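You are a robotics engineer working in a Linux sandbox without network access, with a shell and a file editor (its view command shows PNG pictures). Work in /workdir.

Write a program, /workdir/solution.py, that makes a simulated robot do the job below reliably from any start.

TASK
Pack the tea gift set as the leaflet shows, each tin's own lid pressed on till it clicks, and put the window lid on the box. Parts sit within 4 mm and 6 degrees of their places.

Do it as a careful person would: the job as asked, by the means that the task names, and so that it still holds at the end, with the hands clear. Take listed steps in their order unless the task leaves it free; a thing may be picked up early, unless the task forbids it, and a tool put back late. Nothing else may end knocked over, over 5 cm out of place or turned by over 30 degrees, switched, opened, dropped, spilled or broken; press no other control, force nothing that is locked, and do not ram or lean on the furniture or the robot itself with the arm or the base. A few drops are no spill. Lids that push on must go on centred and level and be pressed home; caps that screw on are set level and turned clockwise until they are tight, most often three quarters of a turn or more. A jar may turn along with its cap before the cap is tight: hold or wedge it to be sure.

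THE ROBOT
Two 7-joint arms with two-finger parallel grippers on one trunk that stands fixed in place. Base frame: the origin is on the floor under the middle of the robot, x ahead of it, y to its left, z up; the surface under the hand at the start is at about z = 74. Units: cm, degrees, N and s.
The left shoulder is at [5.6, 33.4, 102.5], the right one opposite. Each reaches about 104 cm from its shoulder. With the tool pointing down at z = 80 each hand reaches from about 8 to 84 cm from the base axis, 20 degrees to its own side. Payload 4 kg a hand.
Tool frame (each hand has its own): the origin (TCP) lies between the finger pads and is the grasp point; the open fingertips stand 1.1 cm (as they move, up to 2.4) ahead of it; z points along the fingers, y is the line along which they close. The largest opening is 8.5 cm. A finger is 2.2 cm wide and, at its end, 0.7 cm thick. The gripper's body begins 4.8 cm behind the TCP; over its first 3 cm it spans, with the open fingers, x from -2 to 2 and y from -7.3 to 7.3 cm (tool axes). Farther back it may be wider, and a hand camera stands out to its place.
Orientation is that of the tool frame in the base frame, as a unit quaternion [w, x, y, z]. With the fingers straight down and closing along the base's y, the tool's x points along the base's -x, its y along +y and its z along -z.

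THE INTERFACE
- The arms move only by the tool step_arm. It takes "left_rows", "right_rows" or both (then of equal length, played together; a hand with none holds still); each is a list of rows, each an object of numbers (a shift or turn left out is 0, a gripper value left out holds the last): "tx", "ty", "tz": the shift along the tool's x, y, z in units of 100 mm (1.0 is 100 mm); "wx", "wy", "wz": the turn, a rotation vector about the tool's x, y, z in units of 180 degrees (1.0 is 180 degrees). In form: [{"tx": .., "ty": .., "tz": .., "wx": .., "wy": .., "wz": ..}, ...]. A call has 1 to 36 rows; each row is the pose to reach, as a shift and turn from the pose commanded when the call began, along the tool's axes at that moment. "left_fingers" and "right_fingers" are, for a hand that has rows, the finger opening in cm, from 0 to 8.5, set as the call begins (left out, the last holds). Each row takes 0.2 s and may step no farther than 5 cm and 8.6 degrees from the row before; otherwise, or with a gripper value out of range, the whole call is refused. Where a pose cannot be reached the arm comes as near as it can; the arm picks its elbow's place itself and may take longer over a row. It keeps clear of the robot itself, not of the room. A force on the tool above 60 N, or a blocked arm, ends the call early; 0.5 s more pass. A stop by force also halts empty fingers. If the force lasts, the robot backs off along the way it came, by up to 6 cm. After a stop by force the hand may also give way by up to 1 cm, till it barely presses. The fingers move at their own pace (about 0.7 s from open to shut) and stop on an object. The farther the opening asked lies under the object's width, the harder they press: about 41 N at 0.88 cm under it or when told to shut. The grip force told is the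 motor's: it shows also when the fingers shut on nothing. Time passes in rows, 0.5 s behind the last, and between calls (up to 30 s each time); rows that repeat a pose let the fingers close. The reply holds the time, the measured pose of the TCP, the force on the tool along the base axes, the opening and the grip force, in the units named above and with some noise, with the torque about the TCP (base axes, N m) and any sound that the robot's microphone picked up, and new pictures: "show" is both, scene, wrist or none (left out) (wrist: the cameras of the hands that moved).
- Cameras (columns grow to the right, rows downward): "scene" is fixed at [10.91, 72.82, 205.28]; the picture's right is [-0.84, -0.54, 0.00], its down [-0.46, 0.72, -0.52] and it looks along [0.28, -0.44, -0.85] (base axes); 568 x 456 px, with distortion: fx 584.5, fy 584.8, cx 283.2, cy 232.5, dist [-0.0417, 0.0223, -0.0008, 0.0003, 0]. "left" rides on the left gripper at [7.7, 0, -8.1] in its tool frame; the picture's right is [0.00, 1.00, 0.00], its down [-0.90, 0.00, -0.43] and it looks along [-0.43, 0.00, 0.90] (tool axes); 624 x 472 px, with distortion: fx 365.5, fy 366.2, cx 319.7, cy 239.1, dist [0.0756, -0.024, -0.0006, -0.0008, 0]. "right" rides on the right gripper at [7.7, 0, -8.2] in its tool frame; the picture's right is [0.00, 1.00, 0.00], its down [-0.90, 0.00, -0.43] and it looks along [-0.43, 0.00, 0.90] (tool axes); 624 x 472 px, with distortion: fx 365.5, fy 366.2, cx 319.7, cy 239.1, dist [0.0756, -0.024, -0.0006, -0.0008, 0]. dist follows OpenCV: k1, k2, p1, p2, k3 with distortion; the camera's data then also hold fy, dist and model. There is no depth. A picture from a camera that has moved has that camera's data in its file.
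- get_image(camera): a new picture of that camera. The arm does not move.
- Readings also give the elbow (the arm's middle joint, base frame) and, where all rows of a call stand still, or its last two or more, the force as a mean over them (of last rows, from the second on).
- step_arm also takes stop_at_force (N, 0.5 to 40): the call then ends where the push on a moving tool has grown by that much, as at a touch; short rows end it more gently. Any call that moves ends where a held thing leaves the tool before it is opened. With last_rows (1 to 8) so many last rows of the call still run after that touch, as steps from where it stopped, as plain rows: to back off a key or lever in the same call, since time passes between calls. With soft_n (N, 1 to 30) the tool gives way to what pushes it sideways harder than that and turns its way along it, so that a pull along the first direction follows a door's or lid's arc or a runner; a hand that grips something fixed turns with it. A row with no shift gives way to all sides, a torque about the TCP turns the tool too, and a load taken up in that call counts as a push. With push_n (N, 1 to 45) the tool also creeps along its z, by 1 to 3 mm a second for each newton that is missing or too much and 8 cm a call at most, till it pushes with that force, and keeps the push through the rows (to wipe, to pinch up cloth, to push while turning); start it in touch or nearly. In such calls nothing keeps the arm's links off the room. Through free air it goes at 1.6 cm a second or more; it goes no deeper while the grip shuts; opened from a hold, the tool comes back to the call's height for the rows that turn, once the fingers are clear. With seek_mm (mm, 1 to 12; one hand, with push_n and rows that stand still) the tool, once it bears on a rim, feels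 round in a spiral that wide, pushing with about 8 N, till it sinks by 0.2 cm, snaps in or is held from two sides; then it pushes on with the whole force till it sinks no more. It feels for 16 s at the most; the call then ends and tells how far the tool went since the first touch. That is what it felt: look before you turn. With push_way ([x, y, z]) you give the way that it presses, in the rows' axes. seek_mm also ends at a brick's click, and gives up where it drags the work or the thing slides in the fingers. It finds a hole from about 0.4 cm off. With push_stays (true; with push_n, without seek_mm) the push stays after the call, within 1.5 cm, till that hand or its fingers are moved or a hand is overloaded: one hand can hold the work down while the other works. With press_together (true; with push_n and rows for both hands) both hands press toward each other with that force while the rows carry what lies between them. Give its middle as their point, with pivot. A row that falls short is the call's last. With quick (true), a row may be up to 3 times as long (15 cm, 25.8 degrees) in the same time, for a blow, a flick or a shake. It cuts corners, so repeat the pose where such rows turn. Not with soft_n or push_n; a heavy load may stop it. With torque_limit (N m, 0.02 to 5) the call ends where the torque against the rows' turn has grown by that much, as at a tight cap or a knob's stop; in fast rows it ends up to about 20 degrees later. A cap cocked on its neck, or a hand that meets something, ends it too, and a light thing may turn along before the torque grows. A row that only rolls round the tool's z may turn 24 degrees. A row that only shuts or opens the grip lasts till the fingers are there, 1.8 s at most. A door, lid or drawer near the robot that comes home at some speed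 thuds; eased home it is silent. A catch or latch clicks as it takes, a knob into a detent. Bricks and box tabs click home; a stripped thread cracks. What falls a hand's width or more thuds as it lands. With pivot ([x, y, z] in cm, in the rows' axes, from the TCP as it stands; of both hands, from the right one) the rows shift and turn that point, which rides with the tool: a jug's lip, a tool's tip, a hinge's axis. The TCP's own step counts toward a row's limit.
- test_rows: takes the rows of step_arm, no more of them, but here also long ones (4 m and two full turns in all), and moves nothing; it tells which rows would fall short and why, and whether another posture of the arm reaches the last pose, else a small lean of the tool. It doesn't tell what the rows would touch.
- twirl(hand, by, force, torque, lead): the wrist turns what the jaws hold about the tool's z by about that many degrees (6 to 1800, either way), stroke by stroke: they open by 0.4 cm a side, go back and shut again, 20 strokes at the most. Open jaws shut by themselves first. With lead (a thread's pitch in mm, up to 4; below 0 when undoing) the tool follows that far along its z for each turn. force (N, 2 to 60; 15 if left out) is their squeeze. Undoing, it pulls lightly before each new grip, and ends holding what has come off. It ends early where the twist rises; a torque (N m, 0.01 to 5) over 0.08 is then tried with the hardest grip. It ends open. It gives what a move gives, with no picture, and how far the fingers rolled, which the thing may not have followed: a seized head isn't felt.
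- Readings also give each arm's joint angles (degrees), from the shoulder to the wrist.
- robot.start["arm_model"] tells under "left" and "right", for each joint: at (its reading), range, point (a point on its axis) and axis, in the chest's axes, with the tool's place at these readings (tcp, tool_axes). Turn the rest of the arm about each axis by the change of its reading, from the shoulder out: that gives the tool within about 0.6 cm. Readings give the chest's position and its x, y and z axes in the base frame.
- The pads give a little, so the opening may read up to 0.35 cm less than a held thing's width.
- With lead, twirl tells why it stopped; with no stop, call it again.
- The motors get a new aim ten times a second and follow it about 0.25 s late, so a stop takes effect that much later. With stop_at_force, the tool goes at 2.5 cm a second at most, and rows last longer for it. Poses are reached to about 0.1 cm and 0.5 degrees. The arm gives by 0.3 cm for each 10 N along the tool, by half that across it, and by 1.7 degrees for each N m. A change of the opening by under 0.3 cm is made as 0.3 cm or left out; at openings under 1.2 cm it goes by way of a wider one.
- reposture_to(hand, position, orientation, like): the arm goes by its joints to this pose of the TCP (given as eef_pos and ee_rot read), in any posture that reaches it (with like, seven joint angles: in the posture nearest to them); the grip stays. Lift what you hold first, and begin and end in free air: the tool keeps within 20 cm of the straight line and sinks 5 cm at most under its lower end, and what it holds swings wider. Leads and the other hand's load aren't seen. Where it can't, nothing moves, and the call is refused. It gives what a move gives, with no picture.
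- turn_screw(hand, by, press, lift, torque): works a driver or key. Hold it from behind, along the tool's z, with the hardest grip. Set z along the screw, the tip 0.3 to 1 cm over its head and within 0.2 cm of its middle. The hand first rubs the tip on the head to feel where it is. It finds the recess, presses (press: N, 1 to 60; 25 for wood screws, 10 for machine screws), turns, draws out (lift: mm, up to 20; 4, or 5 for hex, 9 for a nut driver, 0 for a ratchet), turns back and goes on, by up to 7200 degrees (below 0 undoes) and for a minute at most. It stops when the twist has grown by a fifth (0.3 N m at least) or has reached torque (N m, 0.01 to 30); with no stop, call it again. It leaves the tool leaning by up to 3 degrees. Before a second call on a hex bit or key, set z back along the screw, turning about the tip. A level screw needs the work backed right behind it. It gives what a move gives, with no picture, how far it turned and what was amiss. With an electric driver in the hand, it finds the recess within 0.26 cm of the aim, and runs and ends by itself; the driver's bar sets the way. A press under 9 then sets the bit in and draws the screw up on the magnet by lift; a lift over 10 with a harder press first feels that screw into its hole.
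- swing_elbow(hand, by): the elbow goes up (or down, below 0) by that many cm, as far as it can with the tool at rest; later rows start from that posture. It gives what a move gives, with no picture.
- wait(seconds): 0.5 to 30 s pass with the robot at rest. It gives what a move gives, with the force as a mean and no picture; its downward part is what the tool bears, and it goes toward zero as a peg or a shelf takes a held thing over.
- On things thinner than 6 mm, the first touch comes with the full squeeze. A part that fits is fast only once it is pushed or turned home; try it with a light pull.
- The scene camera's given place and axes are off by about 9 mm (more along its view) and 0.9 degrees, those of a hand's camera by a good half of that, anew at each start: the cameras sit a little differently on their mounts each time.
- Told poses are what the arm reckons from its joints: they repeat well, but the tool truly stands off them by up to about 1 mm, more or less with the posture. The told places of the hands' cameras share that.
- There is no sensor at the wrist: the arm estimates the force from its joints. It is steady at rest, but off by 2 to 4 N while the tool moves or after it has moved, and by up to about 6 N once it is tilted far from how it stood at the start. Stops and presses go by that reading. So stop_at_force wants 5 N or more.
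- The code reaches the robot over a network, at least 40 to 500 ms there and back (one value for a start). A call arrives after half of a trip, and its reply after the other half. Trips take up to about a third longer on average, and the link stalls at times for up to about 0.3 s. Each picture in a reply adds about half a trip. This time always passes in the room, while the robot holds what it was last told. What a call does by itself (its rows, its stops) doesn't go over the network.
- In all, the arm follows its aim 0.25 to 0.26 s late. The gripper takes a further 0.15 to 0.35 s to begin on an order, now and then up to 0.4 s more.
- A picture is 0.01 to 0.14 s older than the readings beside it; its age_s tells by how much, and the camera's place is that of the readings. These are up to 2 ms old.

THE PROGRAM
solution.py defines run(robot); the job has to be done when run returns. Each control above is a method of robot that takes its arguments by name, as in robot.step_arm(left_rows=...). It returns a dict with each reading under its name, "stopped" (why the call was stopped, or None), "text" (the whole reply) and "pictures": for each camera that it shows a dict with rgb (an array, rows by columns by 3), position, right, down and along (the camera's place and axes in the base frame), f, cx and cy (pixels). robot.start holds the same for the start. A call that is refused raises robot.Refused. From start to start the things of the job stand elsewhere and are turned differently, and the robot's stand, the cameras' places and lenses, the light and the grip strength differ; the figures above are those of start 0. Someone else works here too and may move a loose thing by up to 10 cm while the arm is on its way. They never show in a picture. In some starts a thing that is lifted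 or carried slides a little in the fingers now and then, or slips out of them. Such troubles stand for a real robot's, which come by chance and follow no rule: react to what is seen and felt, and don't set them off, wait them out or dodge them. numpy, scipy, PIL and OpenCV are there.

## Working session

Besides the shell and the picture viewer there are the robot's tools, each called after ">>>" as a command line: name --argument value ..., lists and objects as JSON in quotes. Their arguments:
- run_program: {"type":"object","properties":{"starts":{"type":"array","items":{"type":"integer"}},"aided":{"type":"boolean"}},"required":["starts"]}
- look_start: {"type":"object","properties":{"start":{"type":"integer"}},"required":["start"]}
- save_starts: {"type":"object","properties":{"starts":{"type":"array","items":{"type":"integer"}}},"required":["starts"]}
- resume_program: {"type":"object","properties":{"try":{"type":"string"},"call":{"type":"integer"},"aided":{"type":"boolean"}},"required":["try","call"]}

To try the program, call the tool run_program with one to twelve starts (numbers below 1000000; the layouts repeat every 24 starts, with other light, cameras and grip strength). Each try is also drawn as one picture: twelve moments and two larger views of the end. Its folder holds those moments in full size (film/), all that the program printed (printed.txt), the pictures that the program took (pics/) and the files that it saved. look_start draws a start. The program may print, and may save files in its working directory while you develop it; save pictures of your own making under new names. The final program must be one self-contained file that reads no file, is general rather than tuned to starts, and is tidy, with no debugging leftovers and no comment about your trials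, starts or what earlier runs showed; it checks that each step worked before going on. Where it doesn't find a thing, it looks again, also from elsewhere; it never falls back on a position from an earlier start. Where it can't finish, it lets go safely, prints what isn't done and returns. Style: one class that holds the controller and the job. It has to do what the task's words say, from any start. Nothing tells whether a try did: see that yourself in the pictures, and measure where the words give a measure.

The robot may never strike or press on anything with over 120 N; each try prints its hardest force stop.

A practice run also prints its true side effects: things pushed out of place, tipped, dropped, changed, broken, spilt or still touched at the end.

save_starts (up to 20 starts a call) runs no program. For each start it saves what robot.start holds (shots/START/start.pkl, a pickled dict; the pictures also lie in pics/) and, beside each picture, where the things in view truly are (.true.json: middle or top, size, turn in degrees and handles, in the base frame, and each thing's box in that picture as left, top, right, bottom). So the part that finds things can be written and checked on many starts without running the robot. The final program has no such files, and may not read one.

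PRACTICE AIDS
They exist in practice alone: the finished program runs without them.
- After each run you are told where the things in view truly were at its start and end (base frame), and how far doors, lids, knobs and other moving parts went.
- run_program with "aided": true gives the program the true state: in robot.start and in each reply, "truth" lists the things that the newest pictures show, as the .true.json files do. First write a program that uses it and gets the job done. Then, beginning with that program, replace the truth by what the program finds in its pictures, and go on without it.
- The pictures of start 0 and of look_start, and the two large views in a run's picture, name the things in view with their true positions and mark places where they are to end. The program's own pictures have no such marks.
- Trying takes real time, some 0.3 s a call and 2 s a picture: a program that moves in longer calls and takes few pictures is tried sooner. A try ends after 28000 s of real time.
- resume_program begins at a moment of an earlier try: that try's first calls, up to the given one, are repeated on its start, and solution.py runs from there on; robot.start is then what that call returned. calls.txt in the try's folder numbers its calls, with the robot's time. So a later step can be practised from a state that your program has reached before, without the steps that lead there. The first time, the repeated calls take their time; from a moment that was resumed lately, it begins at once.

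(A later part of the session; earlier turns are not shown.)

View /workdir/runs/057_start330/film.png

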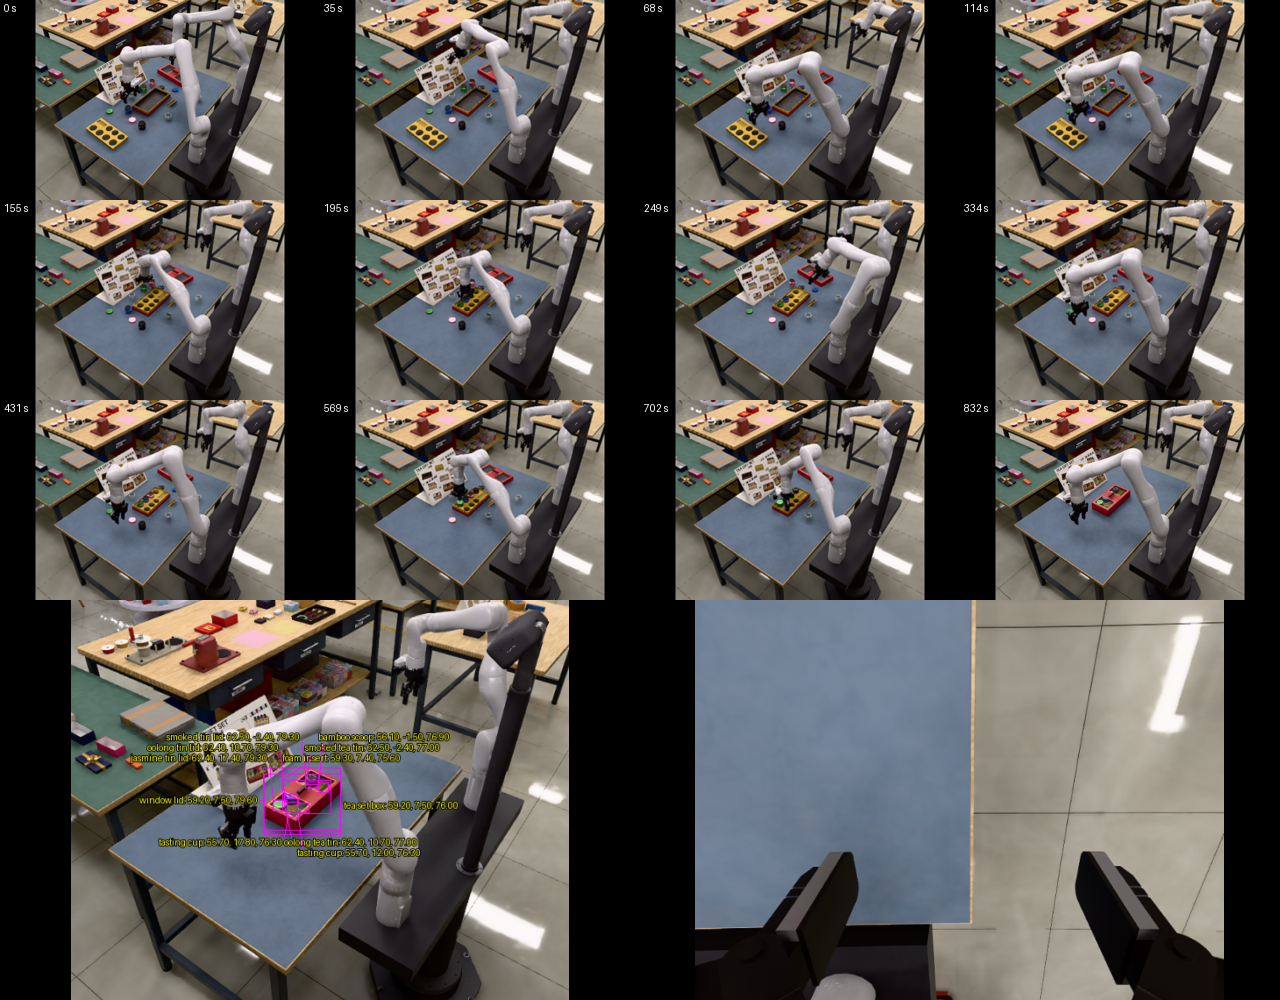

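View /workdir/runs/057_start335/film.png

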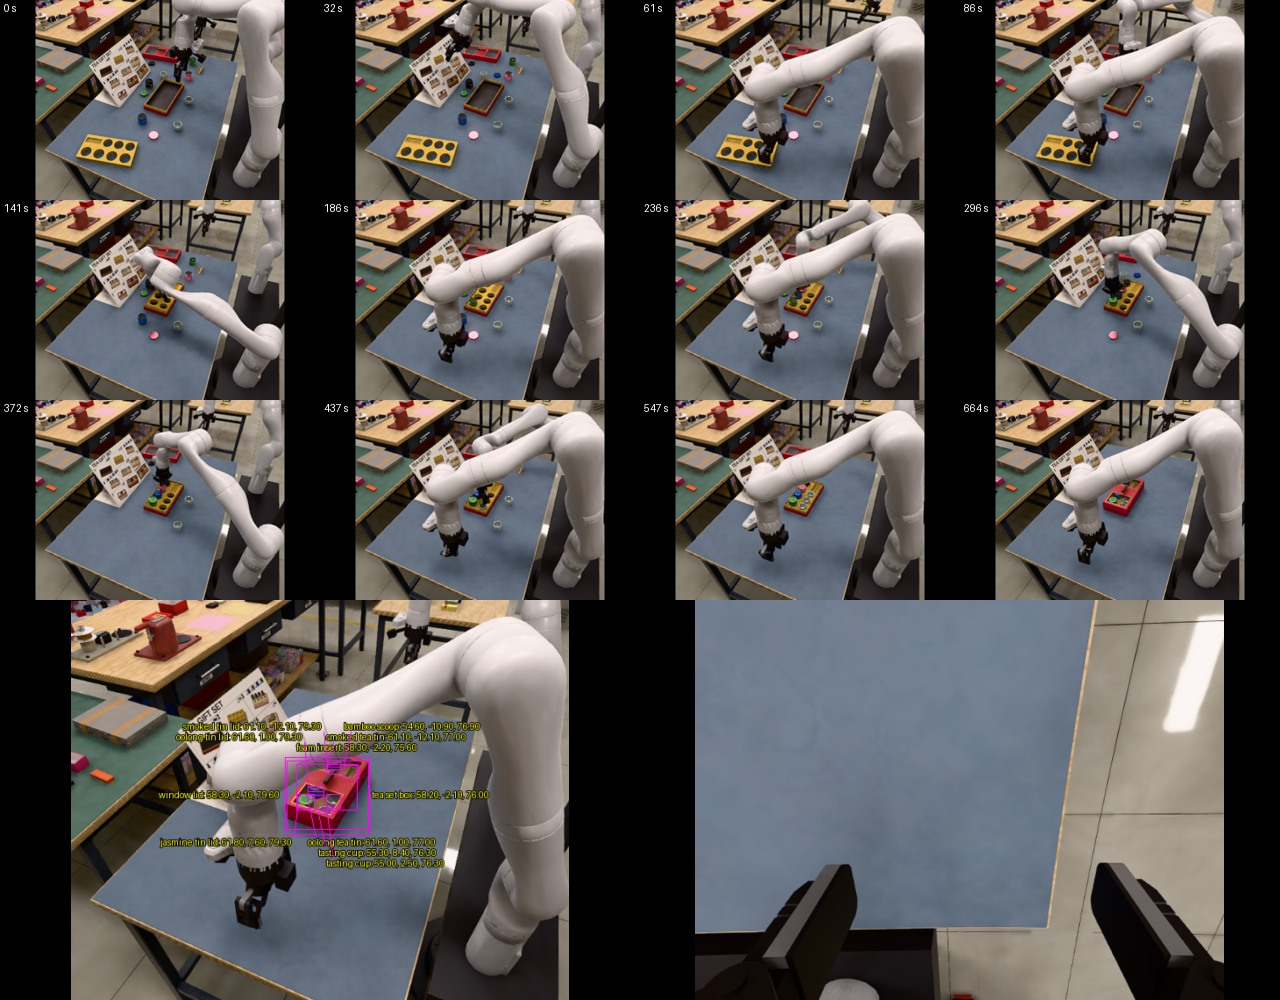

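```bash
cd /workdir && cp solution.py good_057.py && cp -r src src_057 && sed -n 1,330p solution.py
```

```text
"""Packs the tea gift set as its leaflet shows. Lengths are in cm, angles in degrees.

The hand cameras find the parts by colour and measure them by fitting their known edges.
A pose is a 4 x 4 matrix; a part's frame has its origin in the middle of its foot, with z up.
"""
import itertools
from types import SimpleNamespace as Record

import cv2
import numpy as np
from numpy.linalg import inv, norm
from scipy.linalg import polar
from scipy.ndimage import gaussian_filter1d
from scipy.optimize import least_squares, linear_sum_assignment
from scipy.spatial.transform import Rotation

TABLE_Z = 74.0
TRAVEL_Z = TABLE_Z + 7.4    # nothing but the leaflet stands this high
WORK_AREA = (24, 104, -75, 75)
ATTEMPTS = 8

SIDE = {"left": 1, "right": -1}
SHOULDER = {hand: np.array([5.6, 33.4 * side, 102.5]) for hand, side in SIDE.items()}
UPPER_ARM, FOREARM, WRIST_LENGTH = 42.0, 31.4, 30.95
EASY_POSTURE = [-20.0, 30.0, -5.0, 85.0, 0.0, 65.0, 10.0]
MEETING_PLACE = (54, 0, 98)
CAMERA_PLACE = np.array([7.7, 0, -8.1])

# The set. Pockets are given in the frame of the foam, which is that of the box but for height.
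TIN_POCKETS = [(-9.9, 3.2), (-3.3, 3.2), (3.3, 3.2), (9.9, 3.2)]
CUP_POCKETS = [(-10.4, -3.4), (-4.6, -3.4), (1.2, -3.4)]
SCOOP_POCKET = (8.8, -3.4)
POCKET_SIZE = {"tin": (2.57,), "cup": (2.32,), "scoop": (4.1, 1.44)}
FOAM_HEIGHT, RIM_HEIGHT = 2.4, 4.0
SEAT_HEIGHT = {"foam": 0.4, "tin": 0.4, "lid": 4.7, "cup": 0.4, "scoop": 2.0, "cover": 2.4}
# How much higher a part stands when it misses its seat.
LEDGE_HEIGHT = {"foam": 1.0, "tin": 2.4, "lid": 0.9, "cup": 2.4, "scoop": 0.7, "cover": 1.6}
TEA_COLOUR = {"jasmine": "green", "oolong": "blue", "rose": "pink", "smoked": "black"}
SHEET_WIDTH, SHEET_DEPTH, SHEET_SLOPE = 42.0, 19.3, 62.0

# Outlines as (radius, height) or (half length, half width, height), from the foot upward.
PROFILE = {
    "tin": [(2.42, 0), (2.5, 0.1), (2.5, 4.1), (2.22, 5.2)],
    "lid": [(2.5, 0), (2.5, 1.24), (2.44, 1.3)],
    "cup": [(1.45, 0), (1.9, 0.55), (2.08, 1.4), (2.27, 3.8)],
    "scoop": [(4, 0.6, 0), (4, 1.25, 0.9), (4, 1.33, 1.9)],
    "foam": [(13.6, 6.7, 0), (13.6, 6.7, 2.4)],
    "cover": [(14.4, 7.5, 0), (14.4, 7.5, 4)],
    "box": [(14.4, 7.5, 0), (14.4, 7.5, 2.4), (14.0, 7.1, 4)],
}
ROUND = ("tin", "lid", "cup")
# The angles from upright at which round parts may come to rest after a fall.
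FALLS = {"tin": (90, 180), "cup": (90, 180), "lid": (30, 60, 90, 120, 150, 180)}

# How parts are held: grips as (x, y, heading, width) in the part's frame, how high the fingers' ends stay
# above its foot, and the tool's tilts. The window lid ("cover") is taken by its handle and the foam by a
# web between two pockets, where slanted fingers wedge and don't sink in.
TILTS = (0, 7, 14, 21, 28, 35)
WEBS = [(-0.75, -0.18, -50.1, 5.95), (-0.98, -0.2, 36.3, 3.65), (2.21, -0.22, -17.6, 2.6)]
GRIPS = {
    "foam": ([(x, y, heading + turn, width) for x, y, heading, width in WEBS for turn in (0, 180)], 0.6, (21, 28)),
    "tin": ([(0, 0, 0, 5.0)], 3.0, TILTS),
    "lid": ([(0, 0, 0, 5.0)], 0.25, TILTS),
    "cup": ([(0, 0, 0, 4.5)], 2.7, TILTS),
    "scoop": ([(0, 0, 0, 2.65)], 1.0, TILTS),
    "cover": ([(0, 0, 0, 1.4)], 4.9, TILTS),
}

# How far a held part may slide and turn, with y the line along which the fingers close; foam also squashes.
SLIDE = {
    "foam": (0.6, 0.3, 0.6, 2, 5, 2, 0.06, 0.06),
    "tin": (0.6, 0.2, 0.6, 0, 0, 0),
    "lid": (0.6, 0.2, 0.4, 0, 6, 0),
    "cup": (0.6, 0.2, 0.6, 0, 0, 0),
    "scoop": (0.8, 0.2, 0.4, 0, 6, 0),
    "cover": (0.8, 0.3, 0.4, 1, 6, 2),
}

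# Hue, saturation and value ranges in a picture that is balanced on the table's colour.
TABLE_RGB = np.array([92, 111, 132], np.float32)
COLOURS = {
    "glare": [(0, 360, 0, 0.06, 0.85, 9)],
    "green": [(88, 168, 0.24, 1, 0.08, 9)],
    "blue": [(203, 245, 0.60, 1, 0.20, 9), (205, 250, 0.15, 1, 0.72, 9)],
    "pink": [(290, 350, 0.08, 0.56, 0.28, 9), (290, 346, 0.5, 0.9, 0.2, 9), (350, 365, 0.12, 0.48, 0.5, 9)],
    "black": [(0, 360, 0, 1, 0, 0.17)],
    "grey": [(210, 420, 0, 0.18, 0.15, 0.85)],
    "tea": [(-25, 88, 0.13, 0.8, 0.10, 0.36), (0, 360, 0, 0.2, 0, 0.27)],
    "red": [(345, 368, 0.5, 1, 0.15, 9), (345, 364, 0.33, 1, 0.4, 9)],
    "yellow": [(28, 56, 0.33, 1, 0.28, 9), (28, 72, 0.28, 1, 0.48, 9)],
    "cup": [(105, 196, 0.04, 0.24, 0.22, 9)],
    "paper": [(-30, 70, 0, 0.25, 0.45, 9), (0, 360, 0, 0.1, 0.5, 9)],
}
PRINTED_TINT = {"jasmine": (0.28, 0.45, 0.27), "oolong": (0.23, 0.22, 0.55),
                "rose": (0.50, 0.22, 0.28), "smoked": (0.35, 0.34, 0.31)}
# Directions in RGB in which the colour changes across an edge; ANY takes every change.
ANY, BRIGHT, PALE = np.zeros(3), np.array([0.7, 0.7, 0]), np.array([0.6, 0.6, 0.5])
GOLD, GOLD_ON_RED = np.array([0.6, 0.5, -0.6]), np.array([0.2, 1.0, 0])


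# ---------------------------------------------------------------------------------- geometry

def frame(place=(0, 0, 0), turn=(0, 0, 0)):
    pose = np.eye(4)
    pose[:3, :3] = Rotation.from_rotvec(turn, degrees=True).as_matrix()
    pose[:3, 3] = place
    return pose


def upright(x, y, z, yaw=0.0):
    return frame((x, y, z), (0, 0, yaw))


def shifted(pose, by):
    return frame(by) @ pose


def raised(pose, by):
    return shifted(pose, (0, 0, by))


def strained(squash, shear=0.0):
    """Squeezes along y by a share, as the fingers squeeze something soft."""
    strain = np.eye(4)
    strain[:2, :2] = (1, shear), (shear, 1 - squash)
    return strain


def apply(pose, points):
    return np.asarray(points, float) @ pose[:3, :3].T + pose[:3, 3]


def turn_of(pose):
    return Rotation.from_matrix(pose[:3, :3]).as_rotvec(degrees=True)


def yaw_of(pose):
    """The direction of a pose's x on the table, read from its y, which stays level."""
    return np.degrees(np.arctan2(-pose[..., 0, 1], pose[..., 1, 1]))


def wrap(angle):
    return (angle + 180) % 360 - 180


def apart(a, b):
    return norm(a[:2, 3] - b[:2, 3])


def ring(size, z, centre=(0, 0), count=48):
    """Points and tangents, counter-clockwise round a circle (radius,) or a rectangle (a, b)."""
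    if len(size) == 1:
        angle = np.arange(count) * 2 * np.pi / count
        flat = size[0] * np.c_[np.cos(angle), np.sin(angle)]
        tangents = np.c_[-np.sin(angle), np.cos(angle), 0 * angle]
    else:
        corners = np.array([(1, -1), (1, 1), (-1, 1), (-1, -1), (1, -1)]) * size
        flat, tangents = [], []
        for a, b in zip(corners, corners[1:]):
            length = norm(b - a)
            for s in np.linspace(0.2, length - 0.2, max(4, round(count * length / sum(size) / 4))):
                flat.append(a + (b - a) * s / length)
                tangents.append([*(b - a) / length, 0])
    return np.c_[np.add(flat, centre), np.full(len(flat), z)], np.array(tangents)


def corners_of(kind):
    """Points whose convex hull is the part's body."""
    if kind in ROUND:
        return np.vstack([ring((r,), z)[0] for r, z in PROFILE[kind]])
    return np.array([(sx * a, sy * b, z) for a, b, z in PROFILE[kind] for sx in (1, -1) for sy in (1, -1)])


def block(xs, ys, zs):
    return np.array(list(itertools.product(xs, ys, zs)), float)


BODY = {kind: corners_of(kind) for kind in PROFILE}
# The convex pieces that hide what lies behind a part; the window lid has two windows.
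OPAQUE = {kind: [BODY[kind]] for kind in PROFILE}
OPAQUE["cover"] = [block((-4.3, 4.3), (-7.5, 7.5), (3.7, 4))] + [
    block(xs, ys, zs) * (side, side, 1) for side in (1, -1) for xs, ys, zs in (
        ((12.7, 14.4), (-7.5, 7.5), (3.7, 4)), ((14.1, 14.4), (-7.5, 7.5), (0, 4)),
        ((-14.4, 14.4), (5.7, 7.5), (3.7, 4)), ((-14.4, 14.4), (7.2, 7.5), (0, 4)))]


def outside(points, size, centre=(0, 0)):
    """How far points lie outside a circle (radius,) or a rectangle (a, b), seen from above."""
    offset = points[..., :2] - centre
    return norm(offset, axis=-1) - size[0] if len(size) == 1 else (abs(offset) - size).max(-1)


def footprint(kind):
    return tuple(np.max(PROFILE[kind], axis=0)[:-1])


def height(kind):
    return 6.5 if kind == "cover" else PROFILE[kind][-1][-1]


def on_table(pose):
    return abs(pose[2, 3] - TABLE_Z) < 1e-6


def toppled(pose):
    return pose[2, 2] < 0.7


def upturned(kind, pose):
    return kind == "lid" and pose[2, 2] < -0.5


def flipped(kind, pose):
    return pose @ frame((0, 0, height(kind)), (0, 180, 0))


def flat_on_table(kind, pose):
    return on_table(flipped(kind, pose) if upturned(kind, pose) else pose)


def lowest_of(kind, pose):
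    return apply(pose, BODY[kind])[:, 2].min()


def rested(kind, pose, level):
    """The same pose, with the part's lowest point at this level."""
    return raised(pose, level - lowest_of(kind, pose))


def tipped(kind, pose, heading, angle):
    """The pose of a part that stood at `pose` and has tipped toward `heading` on the spot."""
    turned = pose @ upright(0, 0, 0, heading) @ frame(turn=(0, angle, 0)) @ frame((0, 0, -height(kind) / 2))
    return rested(kind, turned, pose[2, 3])


def level_axes(kind, pose):
    """The frame of the table's axes in the part's middle, as seen from the part."""
    return inv(pose) @ frame(apply(pose, (0, 0, height(kind) / 2)))


def top_of(part):
    return apply(part.pose, BODY[part.kind])[:, 2].max() + height(part.kind) - PROFILE[part.kind][-1][-1]


def covers(part, pose):
    """Whether a pose lies on the ground that a part takes up."""
    middle = apply(inv(part.pose), pose[:3, 3])
    if part.kind == "leaflet":
        return outside(middle, (SHEET_WIDTH / 2, 40), (0, 40)) < 0
    return outside(middle, footprint(part.kind)) < 0


def pockets():
    return ([("tin", at) for at in TIN_POCKETS] + [("cup", at) for at in CUP_POCKETS]
            + [("scoop", SCOOP_POCKET)])


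def on_sheet(across, up):
    """Points of the leaflet's sloping sheet; its frame lies in the middle of its front edge."""
    slope = np.radians(SHEET_SLOPE)
    across, up = np.broadcast_arrays(across, up)
    return np.stack([across, up * np.cos(slope), up * np.sin(slope) + 0.2], -1)


def tip_reach(gap):
    """How far the fingertips stand ahead of the TCP."""
    return np.interp(gap, [0, 3, 5, 6.5, 8.5], [2.4, 2.35, 2.1, 1.75, 1.1])


def tool_axes(heading, tilt):
    """Fingers down, the camera standing out toward `heading`, the tips leaning that way by `tilt`."""
    return frame(turn=(0, 0, heading)) @ frame(turn=(0, -tilt, 0)) @ frame(turn=(180, 0, 0))


def finger_pieces(gap):
    """The corners of the convex pieces of both fingers, in the tool frame."""
    tip, pieces = tip_reach(gap), []
    for side in (1, -1):
        for half, spans in ((1.1, [(0, 0, 0.7), (3.8, 0, 0.7)]), (0.7, [(0.8, 0.7, 1.3), (3.8, 0.7, 1.3)]),
                            (1.9, [(4.0, 0, 3.3), (6.0, -0.8, 4.6)])):
            pieces.append(np.array([(x, side * (gap / 2 + y), tip - back)
                                    for back, *ys in spans for y in ys for x in (-half, half)]))
    return pieces


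def hand_spheres(gap):
    """The hand, its camera and the wrist as rows of x, y, z and radius in the tool frame."""
    rows = [(7.9, 0, -9, 3.3), (0, 0, -15, 5.5), (6.5, 0, -18, 5.2), (0, 0, -31, 6.5)]
    rows += [(x, y, -4.8, 0.4) for x in (-2, 2) for y in np.linspace(-7.3, 7.3, 7)]
    for piece in finger_pieces(gap):
        low, high = piece[:4], piece[4:]
        low, high = (np.vstack([c, (c + c[[1, 3, 0, 2]]) / 2]) for c in (low, high))
        rows += [(*point, 0) for share in (0, 0.25, 0.6) for point in low + share * (high - low)]
    return np.array(rows)


# ---------------------------------------------------------------------------------- pictures

def like_colour(pixels, colour, width):
    """Which pixels have nearly this colour's tint, and roughly its brightness."""
    ratio = np.log((pixels + 1.0) / (colour + 1.0))
    return (np.ptp(ratio, axis=-1) < width) & (abs(ratio.mean(-1)) < 2.5 * width)


def balanced(rgb, table_rgb):
    """A picture with the table brought to its nominal colour; what is overexposed stays white."""
    rgb = cv2.GaussianBlur(rgb.astype(np.float32), (0, 0), 0.8)
    pixels = rgb[::4, ::4]
    table = like_colour(pixels, table_rgb, 0.22)
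    gain = TABLE_RGB / (np.median(pixels[table], axis=0) if table.mean() > 0.2 else table_rgb)
    glare = np.clip((rgb.min(2, keepdims=True) - 225) / 25, 0, 1)
    return (1 - glare) * gain * (rgb + 3 * np.maximum(rgb - 240, 0)) + glare * 255


def make_view(picture, table_rgb, correction):
    """A colour-balanced picture with its camera; `correction` is the mount's error and the zoom."""
    told = np.eye(4)
    told[:3] = np.c_[picture["right"], picture["down"], picture["along"], picture["position"]]
    rgb = balanced(picture["rgb"], table_rgb).astype(np.float32)
    view = Record(rgb=rgb, hsv=cv2.cvtColor(rgb / 255, cv2.COLOR_RGB2HSV), told=told, masks={}, foam=None,
                  focal=np.array([picture["f"], picture.get("fy", picture["f"])]),
                  centre=np.array([picture["cx"], picture["cy"]]),
                  distortion=picture.get("dist", np.zeros(5)), clear=np.ones(rgb.shape[:2], np.float32))
    set_camera(view, correction)
    return view


def set_camera(view, correction):
    view.camera = view.told @ frame(correction[:3], correction[3:6])
    view.zoom = 1 + correction[6] / 100
```

>>> run_program --starts '[336,337,338,339,340,341,342,343,344,345,346,347]'

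```text
start 336: the program ran to its end; ended at 690 s after 234 calls; force stops 0; side effects: none; picture: runs/058_start336/film.png
truly, at the start (base frame, cm): tea set box middle [50.5, 7.3, 76.0], turned 0.0 degrees; foam insert middle [76.1, 48.8, 75.2], turned -170.0 degrees; jasmine tea tin middle [89.7, -26.3, 76.6], turned 131.0 degrees; oolong tea tin middle [79.5, 24.9, 76.6], turned -120.0 degrees; rose tea tin middle [61.4, -24.8, 76.6], turned 91.0 degrees; smoked tea tin middle [75.7, 34.1, 76.6], turned 36.0 degrees; tasting cup middle [60.5, 33.8, 75.9], turned -26.0 degrees; tasting cup middle [77.2, 3.0, 75.9], turned -138.0 degrees; tasting cup middle [59.1, 22.5, 75.9], turned -84.0 degrees; bamboo scoop middle [43.8, -23.4, 74.9], turned 140.0 degrees; window lid middle [62.9, -45.0, 77.2], turned -19.0 degrees; jasmine tin lid middle [41.6, 22.0, 74.6], turned -66.0 degrees; oolong tin lid middle [56.3, -9.2, 74.6], turned 114.0 degrees; rose tin lid middle [71.8, 13.3, 74.6], turned -77.0 degrees; smoked tin lid middle [67.2, -13.5, 74.6], turned 7.0 degrees
truly, at the end (base frame, cm): tea set box middle [50.6, 7.4, 76.0], turned 0.0 degrees; foam insert middle [50.6, 7.3, 75.6], turned -180.0 degrees; jasmine tea tin middle [60.6, 4.1, 77.0], turned 179.0 degrees; rose tea tin middle [47.3, 4.0, 77.0], turned 114.0 degrees; smoked tea tin middle [40.8, 4.1, 77.0], turned -6.0 degrees; tasting cup middle [49.5, 10.7, 76.3], turned -55.0 degrees; tasting cup middle [55.3, 10.7, 76.3], turned -168.0 degrees; tasting cup middle [61.1, 10.7, 76.3], turned -90.0 degrees; bamboo scoop middle [41.7, 10.6, 76.9], turned -180.0 degrees; window lid middle [50.6, 7.4, 79.6], turned 0.0 degrees; jasmine tin lid middle [60.6, 4.1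, 79.3], turned -76.0 degrees; oolong tin lid middle [54.0, 4.0, 79.3], turned 127.0 degrees; rose tin lid middle [47.3, 4.0, 79.3], turned -95.0 degrees; smoked tin lid middle [40.8, 4.1, 79.3], turned 31.0 degrees
foam insert: the fingers met something
The set is packed and closed.

start 337: the program ran to its end; ended at 617 s after 228 calls; force stops 0; side effects: none; picture: runs/058_start337/film.png
truly, at the start (base frame, cm): tea set box middle [57.7, 3.4, 76.0], turned -91.0 degrees; foam insert middle [66.9, 50.6, 75.2], turned -157.0 degrees; jasmine tea tin middle [73.2, -12.1, 76.6], turned 122.0 degrees; oolong tea tin middle [40.7, 1.6, 76.6], turned -130.0 degrees; rose tea tin middle [81.7, -21.2, 76.6], turned 154.0 degrees; smoked tea tin middle [61.5, 31.7, 76.6], turned -97.0 degrees; tasting cup middle [46.3, 35.2, 75.9], turned -123.0 degrees; tasting cup middle [63.3, -20.6, 75.9], turned -120.0 degrees; tasting cup middle [43.3, 15.4, 75.9], turned -45.0 degrees; bamboo scoop middle [45.4, -10.4, 74.9], turned -63.0 degrees; window lid middle [64.0, -40.9, 77.2], turned 165.0 degrees; jasmine tin lid middle [70.2, 32.9, 74.6], turned -35.0 degrees; oolong tin lid middle [54.1, -21.1, 74.6], turned -111.0 degrees; rose tin lid middle [85.8, 34.6, 74.6], turned 102.0 degrees; smoked tin lid middle [72.8, 4.1, 74.6], turned -123.0 degrees
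truly, at the end (base frame, cm): tea set box middle [57.9, 3.4, 76.0], turned -90.0 degrees; foam insert middle [58.0, 3.3, 75.6], turned -90.0 degrees; jasmine tea tin middle [61.2, 13.3, 77.0], turned 116.0 degrees; oolong tea tin middle [61.3, 6.7, 77.0], turned -101.0 degrees; rose tea tin middle [61.2, 0.1, 77.0], turned 165.0 degrees; smoked tea tin middle [61.1, -6.5, 77.0], turned -116.0 degrees; tasting cup middle [54.6, 8.0, 76.3], turned -141.0 degrees; tasting cup middle [54.6, 2.3, 76.3], turned -120.0 degrees; tasting cup middle [54.6, 13.8, 76.3], turned -46.0 degrees; bamboo scoop middle [54.5, -5.5, 76.9], turned -90.0 degrees; window lid middle [57.9, 3.5, 79.6], turned -90.0 degrees; jasmine tin lid middle [61.2, 13.3, 79.3], turned -53.0 degrees; oolong tin lid middle [61.3, 6.7, 79.3], turned -88.0 degrees; rose tin lid middle [61.2, 0.1, 79.3], turned 72.0 degrees; smoked tin lid middle [61.1, -6.5, 79.3], turned -135.0 degrees
window lid: it isn't where it was
The set is packed and closed.

start 338: the program ran to its end; ended at 926 s after 287 calls; force stops 0; side effects: none; picture: runs/058_start338/film.png
truly, at the start (base frame, cm): tea set box middle [50.8, 3.2, 76.0], turned 101.0 degrees; foam insert middle [59.4, 45.0, 75.2], turned 11.0 degrees; jasmine tea tin middle [76.1, -29.4, 76.6], turned 148.0 degrees; oolong tea tin middle [71.7, 27.5, 76.6], turned 170.0 degrees; rose tea tin middle [55.7, -31.5, 76.6], turned 69.0 degrees; smoked tea tin middle [43.0, 23.7, 76.6], turned 97.0 degrees; tasting cup middle [54.2, 22.9, 75.9], turned 91.0 degrees; tasting cup middle [67.8, -30.5, 75.9], turned -27.0 degrees; tasting cup middle [69.3, -7.4, 75.9], turned 136.0 degrees; bamboo scoop middle [42.4, -30.2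, 74.9], turned 113.0 degrees; window lid middle [55.5, -49.9, 77.2], turned 160.0 degrees; jasmine tin lid middle [70.4, 2.8, 74.6], turned -104.0 degrees; oolong tin lid middle [70.9, -18.8, 74.6], turned -132.0 degrees; rose tin lid middle [65.4, 12.5, 74.6], turned 96.0 degrees; smoked tin lid middle [89.0, -25.9, 74.6], turned 103.0 degrees
truly, at the end (base frame, cm): tea set box middle [51.0, 3.1, 76.0], turned 102.0 degrees; foam insert middle [51.1, 3.0, 75.6], turned -78.0 degrees; jasmine tea tin middle [52.1, 13.4, 77.0], turned 179.0 degrees; oolong tea tin middle [53.6, 7.0, 77.0], turned 66.0 degrees; smoked tea tin middle [56.3, -5.9, 77.0], turned 7.0 degrees; tasting cup middle [48.0, 1.2, 76.3], turned 103.0 degrees; tasting cup middle [46.8, 7.0, 76.3], turned -3.0 degrees; tasting cup middle [45.6, 12.6, 76.3], turned -122.0 degrees; bamboo scoop middle [49.7, -6.4, 76.9], turned 102.0 degrees; window lid middle [51.0, 3.1, 79.6], turned -78.0 degrees; jasmine tin lid middle [52.1, 13.4, 79.3], turned -97.0 degrees; oolong tin lid middle [53.6, 7.0, 79.3], turned -108.0 degrees; rose tin lid middle [54.9, 0.6, 79.3], turned 88.0 degrees; smoked tin lid middle [56.3, -5.9, 79.3], turned 115.0 degrees
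oolong tin: it slipped out of the fingers
oolong tin: it slipped out of the fingers
rose lid: the fingers didn't get it well
The set is packed and closed.

start 339: the program ran to its end; ended at 627 s after 215 calls; force stops 0; side effects: none; picture: runs/058_start339/film.png
truly, at the start (base frame, cm): tea set box middle [39.7, -2.5, 76.0], turned 10.0 degrees; foam insert middle [59.8, 43.2, 75.2], turned 20.0 degrees; jasmine tea tin middle [68.0, -17.6, 76.6], turned -123.0 degrees; oolong tea tin middle [64.6, 23.4, 76.6], turned 94.0 degrees; rose tea tin middle [82.3, -30.7, 76.6], turned 166.0 degrees; smoked tea tin middle [66.4, 9.3, 76.6], turned -120.0 degrees; tasting cup middle [36.3, 12.5, 75.9], turned 175.0 degrees; tasting cup middle [72.0, -29.9, 75.9], turned 84.0 degrees; tasting cup middle [46.8, 26.9, 75.9], turned -132.0 degrees; bamboo scoop middle [63.3, -4.0, 74.9], turned -98.0 degrees; window lid middle [65.1, -48.9, 77.2], turned 12.0 degrees; jasmine tin lid middle [82.7, 25.2, 74.6], turned -86.0 degrees; oolong tin lid middle [53.8, -17.2, 74.6], turned 81.0 degrees; rose tin lid middle [54.4, 16.4, 74.6], turned 180.0 degrees; smoked tin lid middle [55.8, -24.5, 74.6], turned -10.0 degrees; leaflet middle [86.5, -2.7, 87.3], turned -94.0 degrees
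truly, at the end (base frame, cm): tea set box middle [39.7, -2.6, 76.0], turned 11.0 degrees; foam insert middle [39.6, -2.7, 75.6], turned -169.0 degrees; rose tea tin middle [37.1, -6.6, 77.0], turned 93.0 degrees; smoked tea tin middle [30.6, -7.8, 77.0], turned -115.0 degrees; tasting cup middle [49.3, 2.5, 76.3], turned 109.0 degrees; tasting cup middle [43.4, 1.4, 76.3], turned 125.0 degrees; tasting cup middle [37.9, 0.4, 76.3], turned -145.0 degrees; bamboo scoop middle [30.2, -1.0, 76.9], turned -169.0 degrees; window lid middle [39.7, -2.6, 79.6], turned 11.0 degrees; jasmine tin lid middle [49.9, -4.0, 79.3], turned -115.0 degrees; oolong tin lid middle [43.5, -5.3, 79.3], turned 98.0 degrees; rose tin lid middle [37.1, -6.6, 79.3], turned 166.0 degrees; smoked tin lid middle [30.6, -7.8, 79.3], turned 32.0 degrees
The set is packed and closed.

start 340: the program ran to its end; ended at 578 s after 212 calls; force stops 0; side effects: none; picture: runs/058_start340/film.png
truly, at the start (base frame, cm): tea set box middle [58.5, 1.6, 76.0], turned -89.0 degrees; foam insert middle [54.0, 47.6, 75.2], turned -163.0 degrees; jasmine tea tin middle [62.7, -25.8, 76.6], turned 149.0 degrees; oolong tea tin middle [72.5, 11.1, 76.6], turned 99.0 degrees; rose tea tin middle [71.4, -11.7, 76.6], turned 34.0 degrees; smoked tea tin middle [75.6, 32.4, 76.6], turned 170.0 degrees; tasting cup middle [72.2, 19.9, 75.9], turned -149.0 degrees; tasting cup middle [49.4, -28.7, 75.9], turned 123.0 degrees; tasting cup middle [40.6, 10.0, 75.9], turned -138.0 degrees; bamboo scoop middle [46.2, -12.3, 74.9], turned -67.0 degrees; window lid middle [58.0, -45.8, 77.2], turned 173.0 degrees; jasmine tin lid middle [37.0, 29.5, 74.6], turned -92.0 degrees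; oolong tin lid middle [56.5, -18.0, 74.6], turned 4.0 degrees; rose tin lid middle [53.7, 23.2, 74.6], turned -116.0 degrees; smoked tin lid middle [71.3, -26.9, 74.6], turned 139.0 degrees; leaflet middle [88.1, 0.9, 87.3], turned -91.0 degrees
truly, at the end (base frame, cm): tea set box middle [58.6, 1.6, 76.0], turned -88.0 degrees; foam insert middle [58.7, 1.6, 75.6], turned -88.0 degrees; oolong tea tin middle [61.8, 5.1, 77.0], turned 89.0 degrees; smoked tea tin middle [62.3, -8.0, 77.0], turned 154.0 degrees; tasting cup middle [55.4, 0.4, 76.3], turned -146.0 degrees; tasting cup middle [55.2, 6.1, 76.3], turned 131.0 degrees; tasting cup middle [54.9, 11.9, 76.3], turned -130.0 degrees; bamboo scoop middle [55.6, -7.3, 76.9], turned -88.0 degrees; window lid middle [58.7, 1.6, 79.6], turned -88.0 degrees; oolong tin lid middle [61.8, 5.1, 79.3], turned 17.0 degrees; rose tin lid middle [62.0, -1.6, 79.3], turned -131.0 degrees; smoked tin lid middle [62.3, -8.0, 79.3], turned 153.0 degrees
The set is packed and closed.

start 341: the program ran to its end; ended at 645 s after 224 calls; force stops 0; side effects: none; picture: runs/058_start341/film.png
truly, at the start (base frame, cm): tea set box middle [46.4, 11.8, 76.0], turned 179.0 degrees; foam insert middle [69.0, 48.0, 75.2], turned 148.0 degrees; jasmine tea tin middle [39.0, -9.2, 76.6], turned 98.0 degrees; oolong tea tin middle [67.4, 26.7, 76.6], turned 105.0 degrees; rose tea tin middle [68.7, -26.3, 76.6], turned -92.0 degrees; smoked tea tin middle [72.7, 16.8, 76.6], turned -91.0 degrees; tasting cup middle [60.2, -2.8, 75.9], turned -139.0 degrees; tasting cup middle [70.8, -10.6, 75.9], turned -117.0 degrees; tasting cup middle [42.1, 33.0, 75.9], turned 91.0 degrees; bamboo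 scoop middle [51.6, -11.7, 74.9], turned 94.0 degrees; window lid middle [46.7, -44.5, 77.2], turned 0.0 degrees; jasmine tin lid middle [57.9, 27.9, 74.6], turned 115.0 degrees; oolong tin lid middle [71.6, 2.7, 74.6], turned -151.0 degrees; rose tin lid middle [74.7, 28.3, 74.6], turned 175.0 degrees; smoked tin lid middle [43.0, -24.7, 74.6], turned 3.0 degrees
truly, at the end (base frame, cm): tea set box middle [46.5, 11.7, 76.0], turned 179.0 degrees; foam insert middle [46.6, 11.6, 75.6], turned -1.0 degrees; jasmine tea tin middle [36.7, 15.0, 77.0], turned 36.0 degrees; oolong tea tin middle [43.4, 14.8, 77.0], turned 8.0 degrees; rose tea tin middle [50.0, 14.7, 77.0], turned 24.0 degrees; smoked tea tin middle [56.6, 14.6, 77.0], turned -105.0 degrees; tasting cup middle [47.7, 8.3, 76.3], turned -140.0 degrees; tasting cup middle [41.8, 8.3, 76.3], turned -106.0 degrees; tasting cup middle [36.2, 8.5, 76.3], turned 71.0 degrees; bamboo scoop middle [55.4, 8.1, 76.9], turned -1.0 degrees; window lid middle [46.4, 11.7, 79.6], turned -1.0 degrees; jasmine tin lid middle [36.7, 15.0, 79.3], turned 90.0 degrees; oolong tin lid middle [43.4, 14.8, 79.3], turned -170.0 degrees; rose tin lid middle [50.0, 14.7, 79.3], turned 156.0 degrees; smoked tin lid middle [56.6, 14.6, 79.3], turned 38.0 degrees
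rose tin: it isn't where it was
The set is packed and closed.

start 342: the program ran to its end; ended at 613 s after 214 calls; force stops 0; side effects: none; picture: runs/058_start342/film.png
truly, at the start (base frame, cm): tea set box middle [59.4, -3.2, 76.0], turned -90.0 degrees; foam insert middle [69.4, 41.4, 75.2], turned 26.0 degrees; jasmine tea tin middle [74.6, -11.7, 76.6], turned -148.0 degrees; oolong tea tin middle [42.8, 28.8, 76.6], turned 121.0 degrees; rose tea tin middle [43.0, -32.0, 76.6], turned 12.0 degrees; smoked tea tin middle [70.0, 18.8, 76.6], turned 71.0 degrees; tasting cup middle [37.9, 12.3, 75.9], turned 124.0 degrees; tasting cup middle [63.0, -23.2, 75.9], turned 42.0 degrees; tasting cup middle [73.7, 1.8, 75.9], turned -115.0 degrees; bamboo scoop middle [42.8, -11.9, 74.9], turned -157.0 degrees; window lid middle [62.6, -50.6, 77.2], turned 2.0 degrees; jasmine tin lid middle [61.5, 19.3, 74.6], turned -118.0 degrees; oolong tin lid middle [53.9, -24.5, 74.6], turned 99.0 degrees; rose tin lid middle [74.2, 10.8, 74.6], turned -168.0 degrees; smoked tin lid middle [66.8, -33.7, 74.6], turned 51.0 degrees
truly, at the end (base frame, cm): tea set box middle [59.5, -3.3, 76.0], turned -90.0 degrees; foam insert middle [59.5, -3.3, 75.6], turned -89.0 degrees; jasmine tea tin middle [62.6, 6.6, 77.0], turned -146.0 degrees; oolong tea tin middle [62.6, 0.0, 77.0], turned -173.0 degrees; rose tea tin middle [62.8, -6.7, 77.0], turned 25.0 degrees; smoked tea tin middle [62.8, -13.2, 77.0], turned 65.0 degrees; tasting cup middle [56.1, 1.3, 76.3], turned 42.0 degrees; tasting cup middle [56.2, -4.5, 76.3], turned -109.0 degrees; bamboo scoop middle [56.1, -12.3, 76.9], turned -89.0 degrees; window lid middle [59.5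, -3.3, 79.6], turned 91.0 degrees; jasmine tin lid middle [62.6, 6.6, 79.3], turned -129.0 degrees; oolong tin lid middle [62.6, 0.0, 79.3], turned 119.0 degrees; rose tin lid middle [62.8, -6.7, 79.3], turned 180.0 degrees; smoked tin lid middle [62.8, -13.2, 79.3], turned 69.0 degrees
The set is packed and closed.

start 343: the program ran to its end; ended at 694 s after 238 calls; force stops 0; side effects: none; picture: runs/058_start343/film.png
truly, at the start (base frame, cm): tea set box middle [61.1, -0.6, 76.0], turned -89.0 degrees; foam insert middle [53.7, 42.0, 75.2], turned -5.0 degrees; jasmine tea tin middle [73.3, -20.7, 76.6], turned 29.0 degrees; oolong tea tin middle [73.8, 14.8, 76.6], turned -160.0 degrees; rose tea tin middle [74.5, 1.4, 76.6], turned -134.0 degrees; smoked tea tin middle [37.5, 24.0, 76.6], turned -90.0 degrees; tasting cup middle [52.1, 19.7, 75.9], turned -145.0 degrees; tasting cup middle [46.5, -1.5, 75.9], turned -10.0 degrees; tasting cup middle [60.9, 19.1, 75.9], turned -79.0 degrees; bamboo scoop middle [55.1, -23.3, 74.9], turned 86.0 degrees; window lid middle [63.3, -50.1, 77.2], turned -167.0 degrees; jasmine tin lid middle [64.1, 27.2, 74.6], turned -85.0 degrees; oolong tin lid middle [44.2, -18.1, 74.6], turned -146.0 degrees; rose tin lid middle [75.8, 27.2, 74.6], turned 111.0 degrees; smoked tin lid middle [81.0, -32.8, 74.6], turned 120.0 degrees
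truly, at the end (base frame, cm): tea set box middle [61.2, -0.6, 76.0], turned -89.0 degrees; foam insert middle [61.3, -0.6, 75.6], turned -88.0 degrees; jasmine tea tin middle [64.3, 9.5, 77.0], turned 37.0 degrees; oolong tea tin middle [64.4, 2.9, 77.0], turned -105.0 degrees; rose tea tin middle [64.6, -3.7, 77.0], turned -132.0 degrees; smoked tea tin middle [64.8, -10.3, 77.0], turned -131.0 degrees; tasting cup middle [57.7, 9.8, 76.3], turned -150.0 degrees; tasting cup middle [57.8, 3.9, 76.3], turned 22.0 degrees; tasting cup middle [57.9, -1.7, 76.3], turned -77.0 degrees; bamboo scoop middle [58.3, -9.6, 76.9], turned 92.0 degrees; window lid middle [61.3, -0.5, 79.6], turned -88.0 degrees; jasmine tin lid middle [64.3, 9.5, 79.3], turned -101.0 degrees; oolong tin lid middle [64.4, 2.9, 79.3], turned -174.0 degrees; rose tin lid middle [64.6, -3.7, 79.3], turned 86.0 degrees; smoked tin lid middle [64.8, -10.3, 79.3], turned 145.0 degrees
rose lid: the fingers didn't get it well
The set is packed and closed.

start 344: the program ran to its end; ended at 571 s after 211 calls; force stops 0; side effects: none; picture: runs/058_start344/film.png
truly, at the start (base frame, cm): tea set box middle [64.6, 6.3, 76.0], turned -101.0 degrees; foam insert middle [64.8, 50.6, 75.2], turned -177.0 degrees; jasmine tea tin middle [37.8, -6.4, 76.6], turned -84.0 degrees; oolong tea tin middle [39.3, 33.7, 76.6], turned 76.0 degrees; rose tea tin middle [69.5, -17.4, 76.6], turned 18.0 degrees; smoked tea tin middle [64.7, 28.3, 76.6], turned -61.0 degrees; tasting cup middle [82.2, 33.1, 75.9], turned 178.0 degrees; tasting cup middle [77.3, -20.3, 75.9], turned -129.0 degrees; tasting cup middle [49.4, 27.3, 75.9], turned -172.0 degrees; bamboo scoop middle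 [46.6, -29.2, 74.9], turned -95.0 degrees; window lid middle [65.5, -39.8, 77.2], turned 179.0 degrees; jasmine tin lid middle [73.3, 33.6, 74.6], turned -94.0 degrees; oolong tin lid middle [49.4, -7.8, 74.6], turned -72.0 degrees; rose tin lid middle [47.5, 18.2, 74.6], turned -175.0 degrees; smoked tin lid middle [54.0, -19.8, 74.6], turned -76.0 degrees
truly, at the end (base frame, cm): tea set box middle [64.8, 6.2, 76.0], turned -101.0 degrees; foam insert middle [64.8, 6.1, 75.6], turned -101.0 degrees; jasmine tea tin middle [69.8, 15.3, 77.0], turned -64.0 degrees; oolong tea tin middle [68.7, 8.8, 77.0], turned 102.0 degrees; rose tea tin middle [67.5, 2.3, 77.0], turned 1.0 degrees; smoked tea tin middle [66.1, -4.1, 77.0], turned -83.0 degrees; tasting cup middle [62.3, 11.3, 76.3], turned 149.0 degrees; tasting cup middle [63.5, 17.1, 76.3], turned -146.0 degrees; tasting cup middle [61.3, 5.7, 76.3], turned 171.0 degrees; bamboo scoop middle [59.8, -2.0, 76.9], turned 79.0 degrees; window lid middle [64.8, 6.2, 79.6], turned -101.0 degrees; jasmine tin lid middle [69.8, 15.3, 79.3], turned -111.0 degrees; oolong tin lid middle [68.7, 8.8, 79.3], turned -52.0 degrees; rose tin lid middle [67.5, 2.3, 79.3], turned -174.0 degrees; smoked tin lid middle [66.1, -4.1, 79.3], turned -63.0 degrees
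The set is packed and closed.

start 345: the program ran to its end; ended at 595 s after 210 calls; force stops 0; side effects: none; picture: runs/058_start345/film.png
truly, at the start (base frame, cm): tea set box middle [64.3, -1.0, 76.0], turned -90.0 degrees; foam insert middle [80.7, 36.8, 75.2], turned 163.0 degrees; jasmine tea tin middle [57.5, -35.2, 76.6], turned -179.0 degrees; oolong tea tin middle [47.9, 3.5, 76.6], turned -130.0 degrees; rose tea tin middle [70.9, -22.1, 76.6], turned 146.0 degrees; smoked tea tin middle [49.4, 22.1, 76.6], turned -179.0 degrees; tasting cup middle [61.6, 20.1, 75.9], turned 156.0 degrees; tasting cup middle [78.3, -9.0, 75.9], turned 27.0 degrees; tasting cup middle [80.2, 1.9, 75.9], turned -169.0 degrees; bamboo scoop middle [48.2, -23.7, 74.9], turned -72.0 degrees; window lid middle [66.5, -51.6, 77.2], turned -3.0 degrees; jasmine tin lid middle [71.0, 19.7, 74.6], turned -58.0 degrees; oolong tin lid middle [44.2, -10.8, 74.6], turned -170.0 degrees; rose tin lid middle [59.2, 38.6, 74.6], turned 136.0 degrees; smoked tin lid middle [60.5, -26.0, 74.6], turned 34.0 degrees
truly, at the end (base frame, cm): tea set box middle [64.5, -1.1, 76.0], turned -90.0 degrees; foam insert middle [64.6, -1.1, 75.6], turned -90.0 degrees; jasmine tea tin middle [67.8, 8.9, 77.0], turned -172.0 degrees; oolong tea tin middle [67.9, 2.2, 77.0], turned -105.0 degrees; rose tea tin middle [67.8, -4.4, 77.0], turned 152.0 degrees; smoked tea tin middle [67.9, -10.9, 77.0], turned -173.0 degrees; tasting cup middle [61.2, 9.3, 76.3], turned 145.0 degrees; tasting cup middle [61.1, 3.5, 76.3], turned -96.0 degrees; bamboo scoop middle [61.2, -10.0, 76.9], turned -90.0 degrees; window lid middle [64.5, -1.1, 79.6], turned 90.0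 degrees; jasmine tin lid middle [67.8, 8.9, 79.3], turned -63.0 degrees; oolong tin lid middle [67.9, 2.2, 79.3], turned -128.0 degrees; rose tin lid middle [67.8, -4.4, 79.3], turned 100.0 degrees; smoked tin lid middle [67.9, -10.9, 79.3], turned 46.0 degrees
The set is packed and closed.

start 346: the program ran to its end; ended at 660 s after 239 calls; force stops 0; side effects: none; picture: runs/058_start346/film.png
truly, at the start (base frame, cm): tea set box middle [59.8, -1.3, 76.0], turned -88.0 degrees; foam insert middle [76.0, 40.8, 75.2], turned -174.0 degrees; jasmine tea tin middle [78.3, -31.9, 76.6], turned 28.0 degrees; oolong tea tin middle [47.6, 19.3, 76.6], turned 24.0 degrees; rose tea tin middle [72.7, -13.7, 76.6], turned 105.0 degrees; smoked tea tin middle [63.9, 22.2, 76.6], turned 106.0 degrees; tasting cup middle [73.2, 18.8, 75.9], turned -39.0 degrees; tasting cup middle [73.0, 0.9, 75.9], turned -22.0 degrees; tasting cup middle [52.0, 29.2, 75.9], turned 11.0 degrees; bamboo scoop middle [43.7, -9.6, 74.9], turned -174.0 degrees; window lid middle [54.4, -49.0, 77.2], turned -16.0 degrees; jasmine tin lid middle [86.3, 26.5, 74.6], turned -10.0 degrees; oolong tin lid middle [57.1, -23.6, 74.6], turned -176.0 degrees; rose tin lid middle [38.9, 2.7, 74.6], turned -65.0 degrees; smoked tin lid middle [49.0, -26.9, 74.6], turned -73.0 degrees
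truly, at the end (base frame, cm): tea set box middle [59.9, -1.3, 76.0], turned -87.0 degrees; foam insert middle [59.9, -1.4, 75.6], turned -87.0 degrees; jasmine tea tin middle [62.8, 8.7, 77.0], turned 61.0 degrees; oolong tea tin middle [63.1, 2.2, 77.0], turned -76.0 degrees; rose tea tin middle [63.3, -4.4, 77.0], turned 114.0 degrees; smoked tea tin middle [63.8, -11.0, 77.0], turned 104.0 degrees; tasting cup middle [56.1, 8.8, 76.3], turned 43.0 degrees; tasting cup middle [56.3, 3.1, 76.3], turned -25.0 degrees; tasting cup middle [56.6, -2.6, 76.3], turned 7.0 degrees; bamboo scoop middle [57.0, -10.4, 76.9], turned -87.0 degrees; window lid middle [59.9, -1.3, 79.6], turned 93.0 degrees; jasmine tin lid middle [62.8, 8.7, 79.3], turned -37.0 degrees; oolong tin lid middle [63.1, 2.2, 79.3], turned -150.0 degrees; rose tin lid middle [63.3, -4.4, 79.3], turned -86.0 degrees; smoked tin lid middle [63.8, -11.0, 79.3], turned -58.0 degrees
foam insert: the fingers didn't get it well
The set is packed and closed.

start 347: the program ran to its end; ended at 585 s after 213 calls; force stops 0; side effects: none; picture: runs/058_start347/film.png
truly, at the start (base frame, cm): tea set box middle [59.2, -4.1, 76.0], turned -180.0 degrees; foam insert middle [61.9, 39.3, 75.2], turned 17.0 degrees; jasmine tea tin middle [66.7, -26.6, 76.6], turned 154.0 degrees; oolong tea tin middle [74.9, 10.6, 76.6], turned 46.0 degrees; rose tea tin middle [52.8, -29.8, 76.6], turned 63.0 degrees; smoked tea tin middle [85.0, 19.4, 76.6], turned -3.0 degrees; tasting cup middle [58.3, 15.0, 75.9], turned 84.0 degrees; tasting cup middle [75.2, -28.7, 75.9], turned -179.0 degrees; tasting cup middle [65.2, 11.4, 75.9], turned -72.0 degrees; bamboo scoop middle [73.0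, -18.1, 74.9], turned 165.0 degrees; window lid middle [68.2, -56.0, 77.2], turned 1.0 degrees; jasmine tin lid middle [70.3, 23.2, 74.6], turned -103.0 degrees; oolong tin lid middle [49.8, -19.2, 74.6], turned 135.0 degrees; rose tin lid middle [45.0, 23.2, 74.6], turned 100.0 degrees; smoked tin lid middle [78.6, -41.4, 74.6], turned -148.0 degrees
truly, at the end (base frame, cm): tea set box middle [59.3, -4.2, 76.0], turned -179.0 degrees; foam insert middle [59.4, -4.2, 75.6], turned 1.0 degrees; jasmine tea tin middle [49.4, -1.2, 77.0], turned 173.0 degrees; oolong tea tin middle [56.0, -1.1, 77.0], turned -36.0 degrees; rose tea tin middle [62.6, -0.9, 77.0], turned 89.0 degrees; smoked tea tin middle [69.2, -0.9, 77.0], turned 58.0 degrees; tasting cup middle [54.9, -7.7, 76.3], turned 73.0 degrees; tasting cup middle [49.1, -7.9, 76.3], turned -57.0 degrees; tasting cup middle [60.7, -7.6, 76.3], turned -77.0 degrees; bamboo scoop middle [68.3, -7.4, 76.9], turned -179.0 degrees; window lid middle [59.2, -4.2, 79.6], turned 1.0 degrees; jasmine tin lid middle [49.4, -1.2, 79.3], turned -132.0 degrees; oolong tin lid middle [56.0, -1.1, 79.3], turned 149.0 degrees; rose tin lid middle [62.6, -0.9, 79.3], turned 84.0 degrees; smoked tin lid middle [69.2, -0.9, 79.3], turned -63.0 degrees
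The set is packed and closed.
```

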